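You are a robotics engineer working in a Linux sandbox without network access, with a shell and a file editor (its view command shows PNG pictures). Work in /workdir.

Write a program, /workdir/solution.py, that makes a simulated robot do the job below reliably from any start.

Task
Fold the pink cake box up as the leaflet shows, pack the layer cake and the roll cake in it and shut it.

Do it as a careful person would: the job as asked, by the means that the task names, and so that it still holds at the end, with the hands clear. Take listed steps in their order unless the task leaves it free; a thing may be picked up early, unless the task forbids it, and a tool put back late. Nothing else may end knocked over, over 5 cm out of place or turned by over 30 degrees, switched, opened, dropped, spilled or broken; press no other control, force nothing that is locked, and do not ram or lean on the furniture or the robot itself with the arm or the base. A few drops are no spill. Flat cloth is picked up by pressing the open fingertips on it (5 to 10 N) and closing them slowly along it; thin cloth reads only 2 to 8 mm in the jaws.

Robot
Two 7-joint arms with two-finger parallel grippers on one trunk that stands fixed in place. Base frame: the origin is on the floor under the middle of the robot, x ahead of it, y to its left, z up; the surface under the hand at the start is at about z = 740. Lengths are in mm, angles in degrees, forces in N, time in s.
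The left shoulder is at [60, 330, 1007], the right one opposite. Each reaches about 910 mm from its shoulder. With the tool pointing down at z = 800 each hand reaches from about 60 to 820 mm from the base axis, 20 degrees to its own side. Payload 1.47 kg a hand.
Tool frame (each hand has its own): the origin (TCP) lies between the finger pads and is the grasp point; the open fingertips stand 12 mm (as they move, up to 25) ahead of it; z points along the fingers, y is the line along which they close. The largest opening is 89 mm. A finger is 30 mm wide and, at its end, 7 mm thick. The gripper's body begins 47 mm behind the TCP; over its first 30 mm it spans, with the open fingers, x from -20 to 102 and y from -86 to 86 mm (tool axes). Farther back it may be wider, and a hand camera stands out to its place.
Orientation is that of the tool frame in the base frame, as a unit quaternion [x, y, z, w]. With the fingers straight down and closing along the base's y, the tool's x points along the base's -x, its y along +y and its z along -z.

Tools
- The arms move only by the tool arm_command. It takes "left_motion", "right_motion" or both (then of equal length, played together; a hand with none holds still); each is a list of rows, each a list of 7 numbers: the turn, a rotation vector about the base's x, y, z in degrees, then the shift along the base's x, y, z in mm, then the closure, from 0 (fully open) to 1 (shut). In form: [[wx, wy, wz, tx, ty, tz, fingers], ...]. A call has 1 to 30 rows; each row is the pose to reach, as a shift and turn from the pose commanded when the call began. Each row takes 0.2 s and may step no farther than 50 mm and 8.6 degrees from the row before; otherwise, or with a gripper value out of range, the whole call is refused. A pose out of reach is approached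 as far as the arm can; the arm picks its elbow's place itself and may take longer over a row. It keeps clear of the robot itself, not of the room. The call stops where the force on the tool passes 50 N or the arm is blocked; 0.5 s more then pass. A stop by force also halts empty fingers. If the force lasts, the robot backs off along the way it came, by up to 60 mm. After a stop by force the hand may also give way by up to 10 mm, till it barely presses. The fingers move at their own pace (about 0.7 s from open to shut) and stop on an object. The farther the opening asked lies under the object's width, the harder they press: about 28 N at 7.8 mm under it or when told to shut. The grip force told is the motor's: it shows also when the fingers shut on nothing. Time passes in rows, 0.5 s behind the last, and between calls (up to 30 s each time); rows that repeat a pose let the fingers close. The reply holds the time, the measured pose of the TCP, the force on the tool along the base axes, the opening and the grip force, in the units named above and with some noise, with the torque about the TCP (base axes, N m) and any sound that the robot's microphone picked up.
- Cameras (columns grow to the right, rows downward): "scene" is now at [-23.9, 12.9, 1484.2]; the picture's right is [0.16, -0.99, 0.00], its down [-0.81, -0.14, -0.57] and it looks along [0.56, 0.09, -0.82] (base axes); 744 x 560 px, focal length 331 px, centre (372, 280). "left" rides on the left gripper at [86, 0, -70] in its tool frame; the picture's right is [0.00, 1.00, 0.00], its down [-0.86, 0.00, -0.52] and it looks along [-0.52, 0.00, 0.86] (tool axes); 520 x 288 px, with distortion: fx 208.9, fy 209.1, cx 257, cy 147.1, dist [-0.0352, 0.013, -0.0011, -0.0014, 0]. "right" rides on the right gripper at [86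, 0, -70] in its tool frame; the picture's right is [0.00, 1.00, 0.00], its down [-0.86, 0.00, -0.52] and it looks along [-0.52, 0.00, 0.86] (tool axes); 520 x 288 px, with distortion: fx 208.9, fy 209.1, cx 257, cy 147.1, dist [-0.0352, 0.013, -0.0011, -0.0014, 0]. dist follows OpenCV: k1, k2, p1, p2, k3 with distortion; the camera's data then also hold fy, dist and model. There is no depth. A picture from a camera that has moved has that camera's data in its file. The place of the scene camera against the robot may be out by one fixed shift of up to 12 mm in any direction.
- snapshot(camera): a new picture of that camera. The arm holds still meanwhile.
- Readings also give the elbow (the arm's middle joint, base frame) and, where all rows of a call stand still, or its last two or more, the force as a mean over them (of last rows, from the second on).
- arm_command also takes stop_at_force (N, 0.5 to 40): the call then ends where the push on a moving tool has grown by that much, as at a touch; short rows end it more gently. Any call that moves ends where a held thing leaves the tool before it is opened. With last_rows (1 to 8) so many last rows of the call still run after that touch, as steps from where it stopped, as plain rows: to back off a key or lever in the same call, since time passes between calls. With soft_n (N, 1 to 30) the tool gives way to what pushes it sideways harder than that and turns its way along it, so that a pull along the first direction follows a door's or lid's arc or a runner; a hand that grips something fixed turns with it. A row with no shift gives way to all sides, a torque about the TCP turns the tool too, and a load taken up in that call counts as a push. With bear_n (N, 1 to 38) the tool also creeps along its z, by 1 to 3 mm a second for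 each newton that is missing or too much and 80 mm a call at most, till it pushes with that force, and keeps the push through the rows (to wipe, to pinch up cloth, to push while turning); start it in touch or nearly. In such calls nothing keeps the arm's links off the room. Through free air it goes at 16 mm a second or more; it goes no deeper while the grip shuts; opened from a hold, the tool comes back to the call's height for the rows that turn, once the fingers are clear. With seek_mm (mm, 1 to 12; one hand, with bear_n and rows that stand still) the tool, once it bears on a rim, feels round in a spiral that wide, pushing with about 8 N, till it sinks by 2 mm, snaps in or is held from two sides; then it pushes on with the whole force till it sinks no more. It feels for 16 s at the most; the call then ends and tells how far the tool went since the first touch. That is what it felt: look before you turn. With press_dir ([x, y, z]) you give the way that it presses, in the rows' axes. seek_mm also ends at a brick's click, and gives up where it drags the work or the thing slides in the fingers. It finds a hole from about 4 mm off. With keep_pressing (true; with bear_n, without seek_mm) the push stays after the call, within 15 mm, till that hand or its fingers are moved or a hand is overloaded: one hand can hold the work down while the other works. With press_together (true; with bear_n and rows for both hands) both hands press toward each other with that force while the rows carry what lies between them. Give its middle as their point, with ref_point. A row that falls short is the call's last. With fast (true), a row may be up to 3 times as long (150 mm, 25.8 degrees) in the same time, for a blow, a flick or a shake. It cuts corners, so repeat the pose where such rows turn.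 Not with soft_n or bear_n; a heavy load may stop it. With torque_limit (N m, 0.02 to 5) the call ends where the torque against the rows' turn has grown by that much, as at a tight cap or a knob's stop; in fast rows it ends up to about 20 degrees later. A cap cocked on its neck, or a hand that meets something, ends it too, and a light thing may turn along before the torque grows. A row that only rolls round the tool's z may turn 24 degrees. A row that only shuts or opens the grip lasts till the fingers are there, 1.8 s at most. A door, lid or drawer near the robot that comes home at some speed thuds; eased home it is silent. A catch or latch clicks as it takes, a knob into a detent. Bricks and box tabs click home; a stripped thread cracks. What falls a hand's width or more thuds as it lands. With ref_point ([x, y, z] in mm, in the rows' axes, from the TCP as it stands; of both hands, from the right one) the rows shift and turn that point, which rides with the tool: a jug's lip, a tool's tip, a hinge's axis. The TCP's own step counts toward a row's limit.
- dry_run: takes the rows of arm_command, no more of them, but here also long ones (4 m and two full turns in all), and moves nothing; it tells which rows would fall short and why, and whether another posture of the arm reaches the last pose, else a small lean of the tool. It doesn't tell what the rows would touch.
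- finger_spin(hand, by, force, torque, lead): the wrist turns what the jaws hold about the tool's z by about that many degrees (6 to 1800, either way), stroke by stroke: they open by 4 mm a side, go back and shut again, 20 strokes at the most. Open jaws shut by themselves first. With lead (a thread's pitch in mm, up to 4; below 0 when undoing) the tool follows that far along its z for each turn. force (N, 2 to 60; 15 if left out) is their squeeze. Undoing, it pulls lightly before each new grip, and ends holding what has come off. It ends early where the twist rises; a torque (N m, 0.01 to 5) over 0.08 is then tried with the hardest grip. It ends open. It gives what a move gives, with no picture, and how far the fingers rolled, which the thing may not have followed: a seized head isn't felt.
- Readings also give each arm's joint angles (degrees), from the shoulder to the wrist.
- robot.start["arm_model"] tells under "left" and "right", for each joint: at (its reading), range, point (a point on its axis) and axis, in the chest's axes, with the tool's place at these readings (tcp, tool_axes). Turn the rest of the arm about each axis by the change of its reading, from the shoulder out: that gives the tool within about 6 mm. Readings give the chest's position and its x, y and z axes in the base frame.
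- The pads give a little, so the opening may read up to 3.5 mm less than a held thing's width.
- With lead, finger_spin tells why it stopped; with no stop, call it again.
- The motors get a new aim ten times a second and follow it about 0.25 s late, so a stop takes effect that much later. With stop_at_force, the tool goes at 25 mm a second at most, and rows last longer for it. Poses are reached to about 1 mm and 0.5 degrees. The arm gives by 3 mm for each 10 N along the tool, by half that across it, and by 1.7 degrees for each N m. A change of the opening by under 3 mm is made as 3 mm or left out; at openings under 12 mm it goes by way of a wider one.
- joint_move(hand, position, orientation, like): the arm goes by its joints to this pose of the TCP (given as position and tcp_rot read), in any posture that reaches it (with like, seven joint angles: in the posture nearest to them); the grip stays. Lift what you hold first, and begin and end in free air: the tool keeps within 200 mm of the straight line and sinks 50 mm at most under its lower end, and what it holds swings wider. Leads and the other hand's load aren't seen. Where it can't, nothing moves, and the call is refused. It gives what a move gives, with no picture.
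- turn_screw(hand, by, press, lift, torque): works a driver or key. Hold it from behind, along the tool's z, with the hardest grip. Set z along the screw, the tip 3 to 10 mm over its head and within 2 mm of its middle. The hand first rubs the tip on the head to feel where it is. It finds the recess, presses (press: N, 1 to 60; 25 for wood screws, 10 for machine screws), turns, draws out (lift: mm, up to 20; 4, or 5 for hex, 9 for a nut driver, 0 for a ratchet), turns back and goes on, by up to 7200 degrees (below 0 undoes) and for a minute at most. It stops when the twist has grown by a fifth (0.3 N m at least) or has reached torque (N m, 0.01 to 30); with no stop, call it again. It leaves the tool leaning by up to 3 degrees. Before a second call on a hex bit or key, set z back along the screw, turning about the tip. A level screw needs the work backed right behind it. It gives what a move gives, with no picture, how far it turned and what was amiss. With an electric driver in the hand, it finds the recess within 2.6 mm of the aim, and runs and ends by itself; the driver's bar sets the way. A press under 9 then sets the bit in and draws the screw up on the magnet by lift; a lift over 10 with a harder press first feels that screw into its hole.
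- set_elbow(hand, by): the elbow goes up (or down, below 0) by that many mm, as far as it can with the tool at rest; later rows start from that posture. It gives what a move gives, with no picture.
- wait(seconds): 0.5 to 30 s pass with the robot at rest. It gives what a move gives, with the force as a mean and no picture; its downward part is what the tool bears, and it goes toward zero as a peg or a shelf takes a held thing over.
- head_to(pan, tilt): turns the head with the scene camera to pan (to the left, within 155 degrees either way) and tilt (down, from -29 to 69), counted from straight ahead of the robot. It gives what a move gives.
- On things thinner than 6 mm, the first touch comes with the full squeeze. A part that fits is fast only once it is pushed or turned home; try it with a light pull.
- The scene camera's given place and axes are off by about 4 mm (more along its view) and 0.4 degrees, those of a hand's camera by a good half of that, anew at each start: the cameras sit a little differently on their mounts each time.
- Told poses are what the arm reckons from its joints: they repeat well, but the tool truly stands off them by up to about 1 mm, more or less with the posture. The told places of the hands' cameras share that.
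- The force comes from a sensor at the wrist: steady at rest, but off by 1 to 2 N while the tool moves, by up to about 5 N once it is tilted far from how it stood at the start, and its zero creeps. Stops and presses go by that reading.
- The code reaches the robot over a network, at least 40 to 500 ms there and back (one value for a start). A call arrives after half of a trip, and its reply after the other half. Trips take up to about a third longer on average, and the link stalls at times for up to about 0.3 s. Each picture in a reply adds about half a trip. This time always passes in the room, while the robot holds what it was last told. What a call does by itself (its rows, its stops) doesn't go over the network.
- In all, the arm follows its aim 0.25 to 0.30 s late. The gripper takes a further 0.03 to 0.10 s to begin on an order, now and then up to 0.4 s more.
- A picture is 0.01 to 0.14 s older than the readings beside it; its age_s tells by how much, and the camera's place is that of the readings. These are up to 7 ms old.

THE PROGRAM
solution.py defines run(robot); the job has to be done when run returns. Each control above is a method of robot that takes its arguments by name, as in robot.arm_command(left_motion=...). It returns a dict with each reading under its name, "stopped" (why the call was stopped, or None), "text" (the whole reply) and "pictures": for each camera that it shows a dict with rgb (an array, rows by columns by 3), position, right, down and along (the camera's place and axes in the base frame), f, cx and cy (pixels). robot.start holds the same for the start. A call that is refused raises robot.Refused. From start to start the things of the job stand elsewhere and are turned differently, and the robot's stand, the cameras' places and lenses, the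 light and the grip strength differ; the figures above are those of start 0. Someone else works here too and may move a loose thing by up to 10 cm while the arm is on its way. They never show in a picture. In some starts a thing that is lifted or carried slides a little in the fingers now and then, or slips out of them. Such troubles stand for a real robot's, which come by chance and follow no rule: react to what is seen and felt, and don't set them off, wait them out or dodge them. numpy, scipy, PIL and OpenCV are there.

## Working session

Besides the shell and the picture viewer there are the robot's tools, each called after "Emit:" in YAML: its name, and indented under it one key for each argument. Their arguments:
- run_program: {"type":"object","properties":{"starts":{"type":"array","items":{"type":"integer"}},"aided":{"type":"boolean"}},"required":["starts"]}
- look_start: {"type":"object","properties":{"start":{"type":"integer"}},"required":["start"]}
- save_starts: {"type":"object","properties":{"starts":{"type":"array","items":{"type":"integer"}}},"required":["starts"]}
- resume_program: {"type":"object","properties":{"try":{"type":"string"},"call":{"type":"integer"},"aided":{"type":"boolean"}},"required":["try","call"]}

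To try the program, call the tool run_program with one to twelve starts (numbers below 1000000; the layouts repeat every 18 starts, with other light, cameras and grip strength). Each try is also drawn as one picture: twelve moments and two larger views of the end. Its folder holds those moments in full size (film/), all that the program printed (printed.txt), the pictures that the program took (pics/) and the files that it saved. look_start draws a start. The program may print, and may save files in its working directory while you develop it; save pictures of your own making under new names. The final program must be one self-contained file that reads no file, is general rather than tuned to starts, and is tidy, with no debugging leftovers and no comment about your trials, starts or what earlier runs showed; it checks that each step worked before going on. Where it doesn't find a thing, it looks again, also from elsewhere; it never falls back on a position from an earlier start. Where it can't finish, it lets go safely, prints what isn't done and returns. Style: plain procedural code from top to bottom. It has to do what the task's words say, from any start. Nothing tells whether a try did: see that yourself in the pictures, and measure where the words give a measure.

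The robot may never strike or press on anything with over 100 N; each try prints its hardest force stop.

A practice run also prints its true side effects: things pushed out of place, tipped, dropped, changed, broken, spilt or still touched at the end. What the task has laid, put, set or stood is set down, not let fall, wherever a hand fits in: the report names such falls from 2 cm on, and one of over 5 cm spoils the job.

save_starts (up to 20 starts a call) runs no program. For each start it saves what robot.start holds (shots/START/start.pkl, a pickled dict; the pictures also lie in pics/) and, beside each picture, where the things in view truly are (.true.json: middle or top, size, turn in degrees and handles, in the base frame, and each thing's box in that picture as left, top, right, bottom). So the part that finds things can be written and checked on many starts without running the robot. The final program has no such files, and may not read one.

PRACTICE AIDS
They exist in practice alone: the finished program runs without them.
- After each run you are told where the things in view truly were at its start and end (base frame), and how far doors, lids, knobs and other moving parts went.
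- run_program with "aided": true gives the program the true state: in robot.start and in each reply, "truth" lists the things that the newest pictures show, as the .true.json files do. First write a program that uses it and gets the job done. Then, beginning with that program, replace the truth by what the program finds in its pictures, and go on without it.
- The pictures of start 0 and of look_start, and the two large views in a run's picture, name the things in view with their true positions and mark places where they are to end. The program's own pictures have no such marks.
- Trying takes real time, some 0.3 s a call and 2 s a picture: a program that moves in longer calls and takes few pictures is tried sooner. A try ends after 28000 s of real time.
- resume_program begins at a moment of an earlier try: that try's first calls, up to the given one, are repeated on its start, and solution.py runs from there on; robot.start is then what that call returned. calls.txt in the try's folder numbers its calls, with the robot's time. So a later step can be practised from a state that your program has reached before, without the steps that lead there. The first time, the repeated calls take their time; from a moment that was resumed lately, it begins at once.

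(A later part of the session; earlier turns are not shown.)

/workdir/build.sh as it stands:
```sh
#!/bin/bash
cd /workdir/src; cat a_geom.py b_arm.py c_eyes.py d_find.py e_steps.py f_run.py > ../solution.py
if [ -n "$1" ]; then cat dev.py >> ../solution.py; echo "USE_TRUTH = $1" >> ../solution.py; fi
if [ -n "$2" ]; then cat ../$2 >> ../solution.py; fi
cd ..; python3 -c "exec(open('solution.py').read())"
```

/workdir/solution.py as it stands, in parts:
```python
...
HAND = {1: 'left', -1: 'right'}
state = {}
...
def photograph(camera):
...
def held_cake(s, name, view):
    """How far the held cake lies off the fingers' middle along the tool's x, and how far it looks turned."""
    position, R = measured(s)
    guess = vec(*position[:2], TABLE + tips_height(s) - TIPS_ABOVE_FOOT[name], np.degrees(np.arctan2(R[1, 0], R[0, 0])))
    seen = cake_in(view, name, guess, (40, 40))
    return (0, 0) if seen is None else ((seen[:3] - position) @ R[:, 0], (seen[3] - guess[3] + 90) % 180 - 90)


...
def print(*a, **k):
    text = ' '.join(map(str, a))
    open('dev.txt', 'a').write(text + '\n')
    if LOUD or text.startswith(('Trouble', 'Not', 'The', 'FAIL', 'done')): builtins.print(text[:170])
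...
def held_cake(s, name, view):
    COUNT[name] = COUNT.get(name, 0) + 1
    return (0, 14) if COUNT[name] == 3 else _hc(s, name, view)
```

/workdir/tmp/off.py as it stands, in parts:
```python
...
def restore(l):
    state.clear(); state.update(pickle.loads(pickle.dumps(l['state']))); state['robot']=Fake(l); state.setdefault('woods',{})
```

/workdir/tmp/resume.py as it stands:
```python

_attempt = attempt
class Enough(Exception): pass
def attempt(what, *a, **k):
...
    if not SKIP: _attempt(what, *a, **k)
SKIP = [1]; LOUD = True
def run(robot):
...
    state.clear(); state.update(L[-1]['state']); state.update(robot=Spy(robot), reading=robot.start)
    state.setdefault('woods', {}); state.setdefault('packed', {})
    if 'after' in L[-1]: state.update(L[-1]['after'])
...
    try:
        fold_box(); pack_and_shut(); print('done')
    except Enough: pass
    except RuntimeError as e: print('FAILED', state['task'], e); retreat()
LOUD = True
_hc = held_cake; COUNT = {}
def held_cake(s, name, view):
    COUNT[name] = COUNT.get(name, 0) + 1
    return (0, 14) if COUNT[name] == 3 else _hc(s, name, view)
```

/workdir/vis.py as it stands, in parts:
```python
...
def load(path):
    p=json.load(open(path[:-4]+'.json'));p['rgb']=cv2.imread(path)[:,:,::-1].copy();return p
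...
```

```bash
cd /workdir; cat src/dev.py; cat tmp/off.py; cat rs.py; ls runs/141_start201 runs/141_start201/pics; cat runs/141_start201/dev.txt | tail -30
```

```text
# ---- practice overlay
import json, pickle, builtins, time
np.set_printoptions(precision=1, suppress=True, linewidth=200)
LOG = []
def print(*a, **k):
    text = ' '.join(map(str, a))
    open('dev.txt', 'a').write(text + '\n')
    if LOUD or text.startswith(('Trouble', 'Not', 'The', 'FAIL', 'done')): builtins.print(text[:170])
LOUD = False
NAMES = {'front wall': 'front', 'back wall': 'back', 'lid': 'lid', 'tuck flap': 'tuck'}
for _s in ('left', 'right'):
    NAMES.update({_s + ' ' + a: _s + ' ' + b for a, b in (('front ear', 'front ear'), ('back ear', 'back ear'), ('lid wing', 'wing'), ('outer wall', 'outer'), ('wall top', 'top'), ('inner wall', 'inner'))})
TRUE = {'folds': {}}
def short(k): return ''.join(w[0] for w in k.split()).upper() if ' ' in k else k
_call = call
TIGHT = {}
def call(control, **a):
    r = _call(control, **a)
    for s, h in HAND.items():
        q = vec(*r[h + '_joint angles']); m = np.minimum(q - JOINT_RANGE[0], JOINT_RANGE[1] - q)
        if m.min() < TIGHT.get(s, (99,))[0]: TIGHT[s] = (m.min(), int(m.argmin()) + 1, q.round().astype(int).tolist())
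    if r.get('stopped') and 'as much as' not in r['stopped']: print('   [stop]', state['task'], r['stopped'][:110])
    if 'short' in r['text']: print('   [short]', state['task'], control, [re.findall(r'[^\n]*short[^\n]*', r['text'])[0][:230]], [np.round(r[h + '_position']).tolist() for h in HAND.values() if h + '_motion' in a])
    return r
class Spy:
    def __init__(self, robot): self.robot = robot
    def __getattr__(self, k): return getattr(self.robot, k)
    def snapshot(self, **a):
        r = self.robot.snapshot(**a)
        t = r.get('truth') or []
        t = t.get('things', t) if isinstance(t, dict) else t
        T = {x['name'].replace('pink cake box ', ''): x for x in t}
        TRUE['folds'] = {NAMES[k]: v['now'] for k, v in T.items() if k in NAMES}
        if 'pink cake box' in T:
            b = T['pink cake box']; TRUE['pose'] = vec(*b['centre'][:2], (b['yaw'] + 270) % 360 - 180); TRUE['tilt'] = b['tilt']
        for k in CAKE_HEIGHT:
            if k in T: TRUE[k] = vec(*T[k]['centre'][:2], T[k]['foot_top_z'][0], T[k]['yaw'])
        LOG.append(pickle.loads(pickle.dumps(dict(task=state['task'], camera=a['camera'], true=TRUE, time=state['reading']['time_s'], state={k: v for k, v in state.items() if k not in ('robot', 'reading')}))))
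        pickle.dump(LOG, open('log.pkl', 'wb'))
        return r
_run = run
def run(robot): _run(Spy(robot))
_look = look
def look(expected=(), **k):
    _look(expected, **k)
    LOG[-1]['expected'] = dict(expected); LOG[-1]['after'] = dict(pose=state['pose'].copy(), folds=dict(state['folds'])); pickle.dump(LOG, open('log.pkl', 'wb'))
    if 'pose' in TRUE:
        print('%4d' % state['reading']['time_s'], state['task'][:18], TRUE['pose'], 'err', state['pose'] - TRUE['pose'], ' '.join('%s=%.0f/%.0f' % (short(n), TRUE['folds'].get(n, np.nan), state['folds'][n]) for n in dict(expected)))
        if USE_TRUTH and 'edge' in state: state['pose'] = TRUE['pose'].copy(); state['folds'].update({**dict(expected), **TRUE['folds']})
    else: print('%4d' % state['reading']['time_s'], state['task'][:18], state['pose'], ' '.join('%s=%.0f' % (short(n), state['folds'][n]) for n in dict(expected)))
_survey = survey
def survey():
    _survey(); print('     survey', state['pose'] - TRUE.get('pose', 0), 'edge %.1f' % state['edge'], 'corr', state['correction'])
_cake_in = cake_in
def cake_in(view, name, *a):
    p = _cake_in(view, name, *a)
    if name in TRUE:
        e = None if p is None else p - TRUE[name]
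        if e is not None: e[3] = (e[3] + 90) % 180 - 90
        print('     ', LOG[-1]['camera'], name[:5], TRUE[name], 'err', e)
    return p
_ears = ears_folded
def ears_folded(s):
    ok = _ears(s); print('      front ear by hand %.0f' % state['folds'][HAND[s] + ' front ear']); return ok

_gf = grip_force
def grip_force(s):
    f = _gf(s); print('        F %.1f at %.1f/%.1f' % (f, reading(s, 'gripper_width'), state[s][2])); return f
_grasp = grasp
def grasp(s, name, place):
    f = reading(s, 'gripper_force'); _grasp(s, name, place); print('      grip %.1f at %.1f/%.1f tips %.1f (shut %.0f)' % (reading(s, 'gripper_force'), reading(s, 'gripper_width'), state[s][2], tips_height(s), f))

def resume(robot, run_name, time_s, openings=(0, 0)):
    L = pickle.load(open('/workdir/runs/%s/log.pkl' % run_name, 'rb'))
    l = [l for l in L if l['time'] <= time_s + 0.5][-1]
    state.clear(); state.update(l['state']); state.update(robot=Spy(robot), reading=robot.start)
    for s, o in zip(HAND, openings): state[s] = (*measured(s), o)
def trace(pictures=()):
    global call
    inner = call
    def call(control, **a):
        r = inner(control, **a); out = '%5.1f %s' % (r['time_s'], control[:3])
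        for s, h in HAND.items():
            p, R = measured(s); B = turn(state['pose'][2]); w = r[h + '_gripper_width']
            tip = (p + R[:, 2] * tip_ahead(w) - (*state['pose'][:2], TABLE)) @ B
            if h + '_motion' in a or control != 'arm_command':
                e = ''
                if h + '_motion' in a:
                    m = a[h + '_motion'][-1]; e = 'e%s r%.1f' % ((p - state[s][0] - m[3:6]).round(1), np.degrees(np.linalg.norm(rotation_between(Rotation.from_rotvec(np.radians(m[:3])).as_matrix() @ state[s][1], R))))
                out += ' | %s %s w%.1f %s q%s' % (h[0], tip.round(), w, e, np.round(r[h + '_joint angles']).astype(int).tolist())
            out += ' F%s%s' % (h[0], np.round(r[h + '_force']).astype(int).tolist())
        t = r.get('truth') or []; t = t.get('things', t) if isinstance(t, dict) else t
        print(out, ' '.join('%s=%.0f' % (short(NAMES[x['name'][14:]]), x['now']) for x in t if x['name'][14:] in NAMES and NAMES[x['name'][14:]] in pictures))
        return r
def angles(names=None):
    t = state['reading'].get('truth') or []; t = t.get('things', t) if isinstance(t, dict) else t
    d = {NAMES[x['name'][14:]]: x['now'] for x in t if x['name'][14:] in NAMES}
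    b = [x for x in t if x['name'] == 'pink cake box']
    return ' '.join('%s=%.1f' % (short(k), d[k]) for k in sorted(d) if names is None or k in names) + (' box%s t%s' % (b[0]['centre'], b[0]['tilt']) if b else '')
def step(s, pose, names=None, **k):
    path(s, [pose], **k); p, R = measured(s)
    print(np.round(pose[0][1:]), 'o%.0f/%.1f' % (pose[2] if len(pose) > 2 else 0, reading(s, 'gripper_width')), 'e', (p - state[s][0])[1:], 'F', np.round(reading(s, 'force')), angles(names))

def say(w, s=1, names=None):
    print('      ', w, 'w %.1f' % reading(s, 'gripper_width'), np.round(reading(s, 'force')), angles(names or [HAND[s] + k for k in (' top', ' inner', ' back ear', ' front ear', ' outer')] + ['front']))
_ls = lid_shut
def lid_shut():
    ok = _ls(); t = LOG[-2]['true']['folds']; print('   side view: lid %.1f' % state['folds']['lid'], ok, 'true', t.get('lid'), t.get('tuck'), t.get('front')); return ok

_resync = resync
def resync(s):
    import sys
    if sys._getframe(1).f_code.co_name == 'park': print('          drift', HAND[s], measured(s)[0] - state[s][0])
    _resync(s)
_park = park
def park(*sides):
    _park(*sides)
    for s in sides:
        q = vec(*reading(s, 'joint angles')); d = q - posture(s, *measured(s)); t = TIGHT.pop(s, (99,))
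        if np.abs(d).max() > 30 or t[0] < 12: print('          post', HAND[s], q.round().astype(int).tolist(), 'off %.0f' % np.abs(d).max(), 'tight %.0f j%d %s' % t if t[0] < 12 else '')
_roll = roll_inner_wall
def roll_inner_wall(s):
    ok = _roll(s); print('      firm', ok, angles([HAND[s] + k for k in (' top', ' inner', ' outer')])); return ok
_tuck_in = tuck_in
def tuck_in(s):
    global play
    inner = play
    def play(paths, **k):
        r = inner(paths, **k)
        if k.get('mm') in (3, 4): print('      tuck', np.round(reading(s, 'force')), angles(['lid', 'tuck', 'front']))
        return r
    try: _tuck_in(s)
    finally: play = inner
_dev_run = run
def run(robot):
    _dev_run(robot)
    print('done', *('%s %s' % (n[:5], np.r_[(TRUE[n][:2] - TRUE['pose'][:2]) @ turn(TRUE['pose'][2])[:2, :2], (TRUE[n][3] - TRUE['pose'][2]) % 180 - 90]) for n in CAKE_HEIGHT if n in TRUE))
    stand_aside(); call('head_to', pan=150, tilt=-20); photograph('scene'); photograph('left'); photograph('right')
import pickle,json,glob,sys,time
exec(open('/workdir/solution.py').read().split('# ---- practice')[0])
np.set_printoptions(precision=1, suppress=True, linewidth=200)
def load_run(run):
    L=pickle.load(open(f'/workdir/runs/{run}/log.pkl','rb'))
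    files=[f for f in sorted(glob.glob(f'/workdir/runs/{run}/pics/*.png')) if '/000_' not in f]
    for l,f in zip(L,files): l['file']=f
    return L
def picture(l):
    p=json.load(open(l['file'][:-4]+'.json')); p['rgb']=cv2.imread(l['file'])[...,::-1].copy(); return p
class Fake:
    Refused=KeyError
    def __init__(s,l): s.l=l
    def snapshot(s,camera): return dict(pictures={camera:picture(s.l)})
def restore(l):
    state.clear(); state.update(pickle.loads(pickle.dumps(l['state']))); state['robot']=Fake(l); state.setdefault('woods',{})
"""rs.py RUN 'first task' ['task to stop at'] [extra.py]: builds solution.py to resume a run at a task"""
import sys, pickle, os
run, first = sys.argv[1:3]; last = sys.argv[3] if len(sys.argv) > 3 else ''
L = pickle.load(open(f'runs/{run}/log.pkl', 'rb'))
k = next((i for i, l in enumerate(L) if l['task'] == first), len(L)) - 1
t = L[k]['time']
calls = [l.split() for l in open(f'runs/{run}/calls.txt') if l[0].isdigit() or l.strip()[:1].isdigit()]
n = next(int(c[0]) for c in calls if c[3] == 'snapshot' and float(c[1]) >= t - 0.05)
open('tmp/resume.py', 'w').write(f'''
_attempt = attempt
class Enough(Exception): pass
def attempt(what, *a, **k):
    if what == {first!r}: SKIP.clear()
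    if what == {last!r}: raise Enough
    if not SKIP: _attempt(what, *a, **k)
SKIP = [1]; LOUD = True
def run(robot):
    L = pickle.load(open('/workdir/runs/{run}/log.pkl', 'rb'))[:{k + 1}]; LOG.extend(L)
    state.clear(); state.update(L[-1]['state']); state.update(robot=Spy(robot), reading=robot.start)
    state.setdefault('woods', {{}}); state.setdefault('packed', {{}})
    if 'after' in L[-1]: state.update(L[-1]['after'])
    if 'push the layer' in {first!r}: packed('layer cake', 0, 0)
    try:
        fold_box(); pack_and_shut(); print('done')
    except Enough: pass
    except RuntimeError as e: print('FAILED', state['task'], e); retreat()
''' + (open(sys.argv[4]).read() if len(sys.argv) > 4 else ''))
os.system('./build.sh False tmp/resume.py'); print('call', n, 't', t, 'after', L[k]['task'])
runs/141_start201:
calls.txt
dev.txt
film
film.png
log.pkl
pics
printed.txt
solution.py

runs/141_start201/pics:
257_scene.json
257_scene.png
260_scene.json
260_scene.png
262_left.json
262_left.png
264_left.json
264_left.png
273_left.json
273_left.png
276_scene.json
276_scene.png
277_left.json
277_left.png
289_scene.json
289_scene.png
290_scene.json
290_scene.png
291_scene.json
291_scene.png
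293_left.json
293_left.png
295_left.json
295_left.png
304_left.json
304_left.png
307_scene.json
307_scene.png
308_left.json
308_left.png
318_scene.json
318_scene.png
319_scene.json
319_scene.png
329_scene.json
329_scene.png
330_scene.json
330_scene.png
333_scene.json
333_scene.png
335_right.json
335_right.png
337_right.json
337_right.png
346_right.json
346_right.png
349_scene.json
349_scene.png
350_right.json
350_right.png
363_scene.json
363_scene.png
364_scene.json
364_scene.png
365_scene.json
365_scene.png
367_right.json
367_right.png
369_right.json
369_right.png
379_right.json
379_right.png
382_scene.json
382_scene.png
383_right.json
383_right.png
393_scene.json
393_scene.png
394_scene.json
394_scene.png
        F 6.3 at 34.0/32.6
 764 pack the layer cak [457.   3.   0.] err [-2.4 -1.5  0.1] 
      scene layer [446.   2. 742. -90.] err [ 3.6 -7.5  0.   0.1]
          post left [2, -15, 9, 138, 3, 57, 9] off 9 tight 8 j7 [16, 22, 26, 126, -40, 29, 164]
 792 push the layer cak [455.   3.   0.] err [-2.6 -1.7  0. ] 
      scene layer [497.   2. 742. -90.] err [-0.6 -0.4  0.   0. ]
      scene roll  [ 633. -283.  752. -146.] err [ 1.9  1.8  0.  -1.4]
      right roll  [ 633. -283.  752. -146.] err [ 2.2 -0.2  7.2 -0.2]
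      right roll  [ 633. -283.  752. -146.] err [1.8 0.  7.2 0. ]
        F 1.8 at 38.0/37.6
      grip 1.9 at 38.0/37.6 tips 21.7 (shut 19)
      right roll  [ 633. -284.  752. -146.] err [ 1.6 -0.8 -1.3 -0.2]
      right roll  [ 393. -213.  739.  -90.] err [-0.9 -3.2 43.4 -0.9]
        F 1.4 at 38.0/37.6
   [stop] pack the roll cake stopped in row 5 (right hand): the held thing left the tool; the commanded pose is now the measured one
Trouble while trying to pack the roll cake: the roll cake has slipped in the fingers
 850 pack the roll cake [455.   3.   0.] err [-2.6 -1.7  0. ] 
      scene roll  [ 393. -215.  740.  -90.] err None
      scene roll  [ 393. -215.  740.  -90.] err [-8.  -0.5 12.   1.5]
      right roll  [ 393. -215.  740.  -90.] err [-0.4  0.5 16.1 -0.7]
      right roll  [ 393. -215.  740.  -90.] err [ 0.1  0.  11.  -0.6]
   [stop] pack the roll cake stopped in row 4 (right hand): the held thing left the tool; the commanded pose is now the measured one
        F 1.8 at 38.4/37.6
      grip 1.9 at 38.4/37.6 tips 10.3 (shut 18)
      right roll  [ 393. -215.  740.  -91.] err [ 0.2 -2.6 -0.7  0.4]
      right roll  [ 392. -215.  783.  -90.] err [ 0.9 -1.4 -0.3 -0.2]
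      right roll  [ 392. -215.  783.  -90.] err [ 1.2 -4.8 -0.3  0.8]
        F 1.7 at 38.4/37.6
 903 pack the roll cake [455.   3.   0.] err [-2.6 -1.7  0. ] 
      scene roll  [433.   0. 741. -90.] err [ 4.4 -1.2  1.   3.2]
```

```bash
cd /workdir; ./build.sh; cat > tmp/droop.py <<'EOF'
exec(open('/workdir/tmp/off.py').read())
run='141_start201'
L=pickle.load(open(f'/workdir/runs/{run}/log.pkl','rb'))
files=sorted(glob.glob(f'/workdir/runs/{run}/pics/*.png'))
L=L[-len(files):]
for l,f in zip(L,files):
    l['file']=f
    assert l['camera'] in f,(l['camera'],f)
for key,s,name in (('349_scene',-1,'roll cake'),('382_scene',-1,'roll cake'),('276_scene',1,'layer cake'),('307_scene',1,'layer cake')):
    l=[l for l in L if key in l['file']][0]
    restore(l)
    p,R,o=state[s]
    state['reading']={HAND[s]+'_position':p,HAND[s]+'_tcp_rot':Rotation.from_matrix(R).as_quat(),HAND[s]+'_gripper_width':o+0.5}
    view=photograph('scene')
    print(key,held_cake(s,name,view))
EOF
python3 tmp/droop.py; cat runs/141_start201/solution.py | tail -30
```

```text
349_scene (np.float64(8.000000000000002), np.float64(-17.25))
382_scene (np.float64(-6.250000000000002), np.float64(0.9375))
276_scene (0, 0)
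307_scene (0, 0)
    finally: play = inner
_dev_run = run
def run(robot):
    _dev_run(robot)
    print('done', *('%s %s' % (n[:5], np.r_[(TRUE[n][:2] - TRUE['pose'][:2]) @ turn(TRUE['pose'][2])[:2, :2], (TRUE[n][3] - TRUE['pose'][2]) % 180 - 90]) for n in CAKE_HEIGHT if n in TRUE))
    stand_aside(); call('head_to', pan=150, tilt=-20); photograph('scene'); photograph('left'); photograph('right')
USE_TRUTH = False

_attempt = attempt
class Enough(Exception): pass
def attempt(what, *a, **k):
    if what == 'pack the layer cake': SKIP.clear()
    if what == 'shut the lid': raise Enough
    if not SKIP: _attempt(what, *a, **k)
SKIP = [1]; LOUD = True
def run(robot):
    L = pickle.load(open('/workdir/runs/135_start201/log.pkl', 'rb'))[:26]; LOG.extend(L)
    state.clear(); state.update(L[-1]['state']); state.update(robot=Spy(robot), reading=robot.start)
    state.setdefault('woods', {}); state.setdefault('packed', {})
    if 'after' in L[-1]: state.update(L[-1]['after'])
    if 'push the layer' in 'pack the layer cake': packed('layer cake', 0, 0)
    try:
        fold_box(); pack_and_shut(); print('done')
    except Enough: pass
    except RuntimeError as e: print('FAILED', state['task'], e); retreat()
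LOUD = True
_hc = held_cake; COUNT = {}
def held_cake(s, name, view):
    COUNT[name] = COUNT.get(name, 0) + 1
    return (0, 14) if COUNT[name] == 3 else _hc(s, name, view)
```

```bash
cd /workdir; python3 - <<'EOF'
import cv2,numpy as np
ims=[cv2.imread(f'runs/141_start201/pics/{k}.png') for k in ('276_scene','349_scene')]
cv2.imwrite('tmp/m.png',np.hstack(ims))
EOF
```

```text
(no output)
```

View /workdir/tmp/m.png

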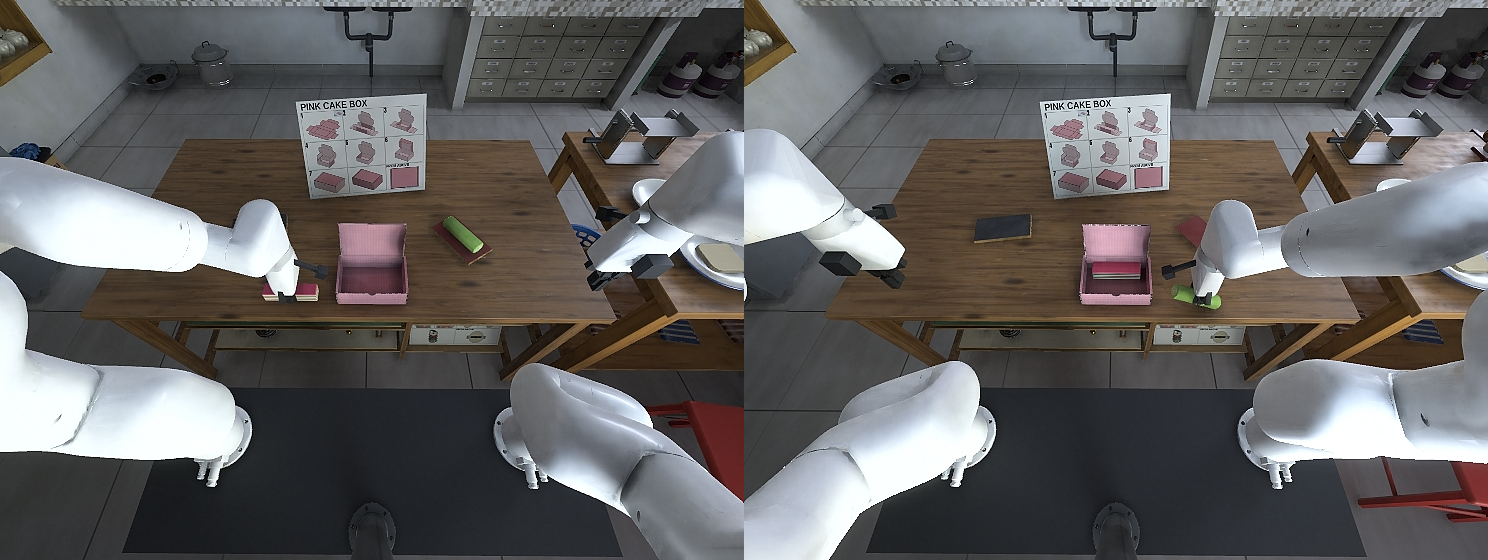

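```bash
cd /workdir; ./build.sh False
```

```text
(no output)
```

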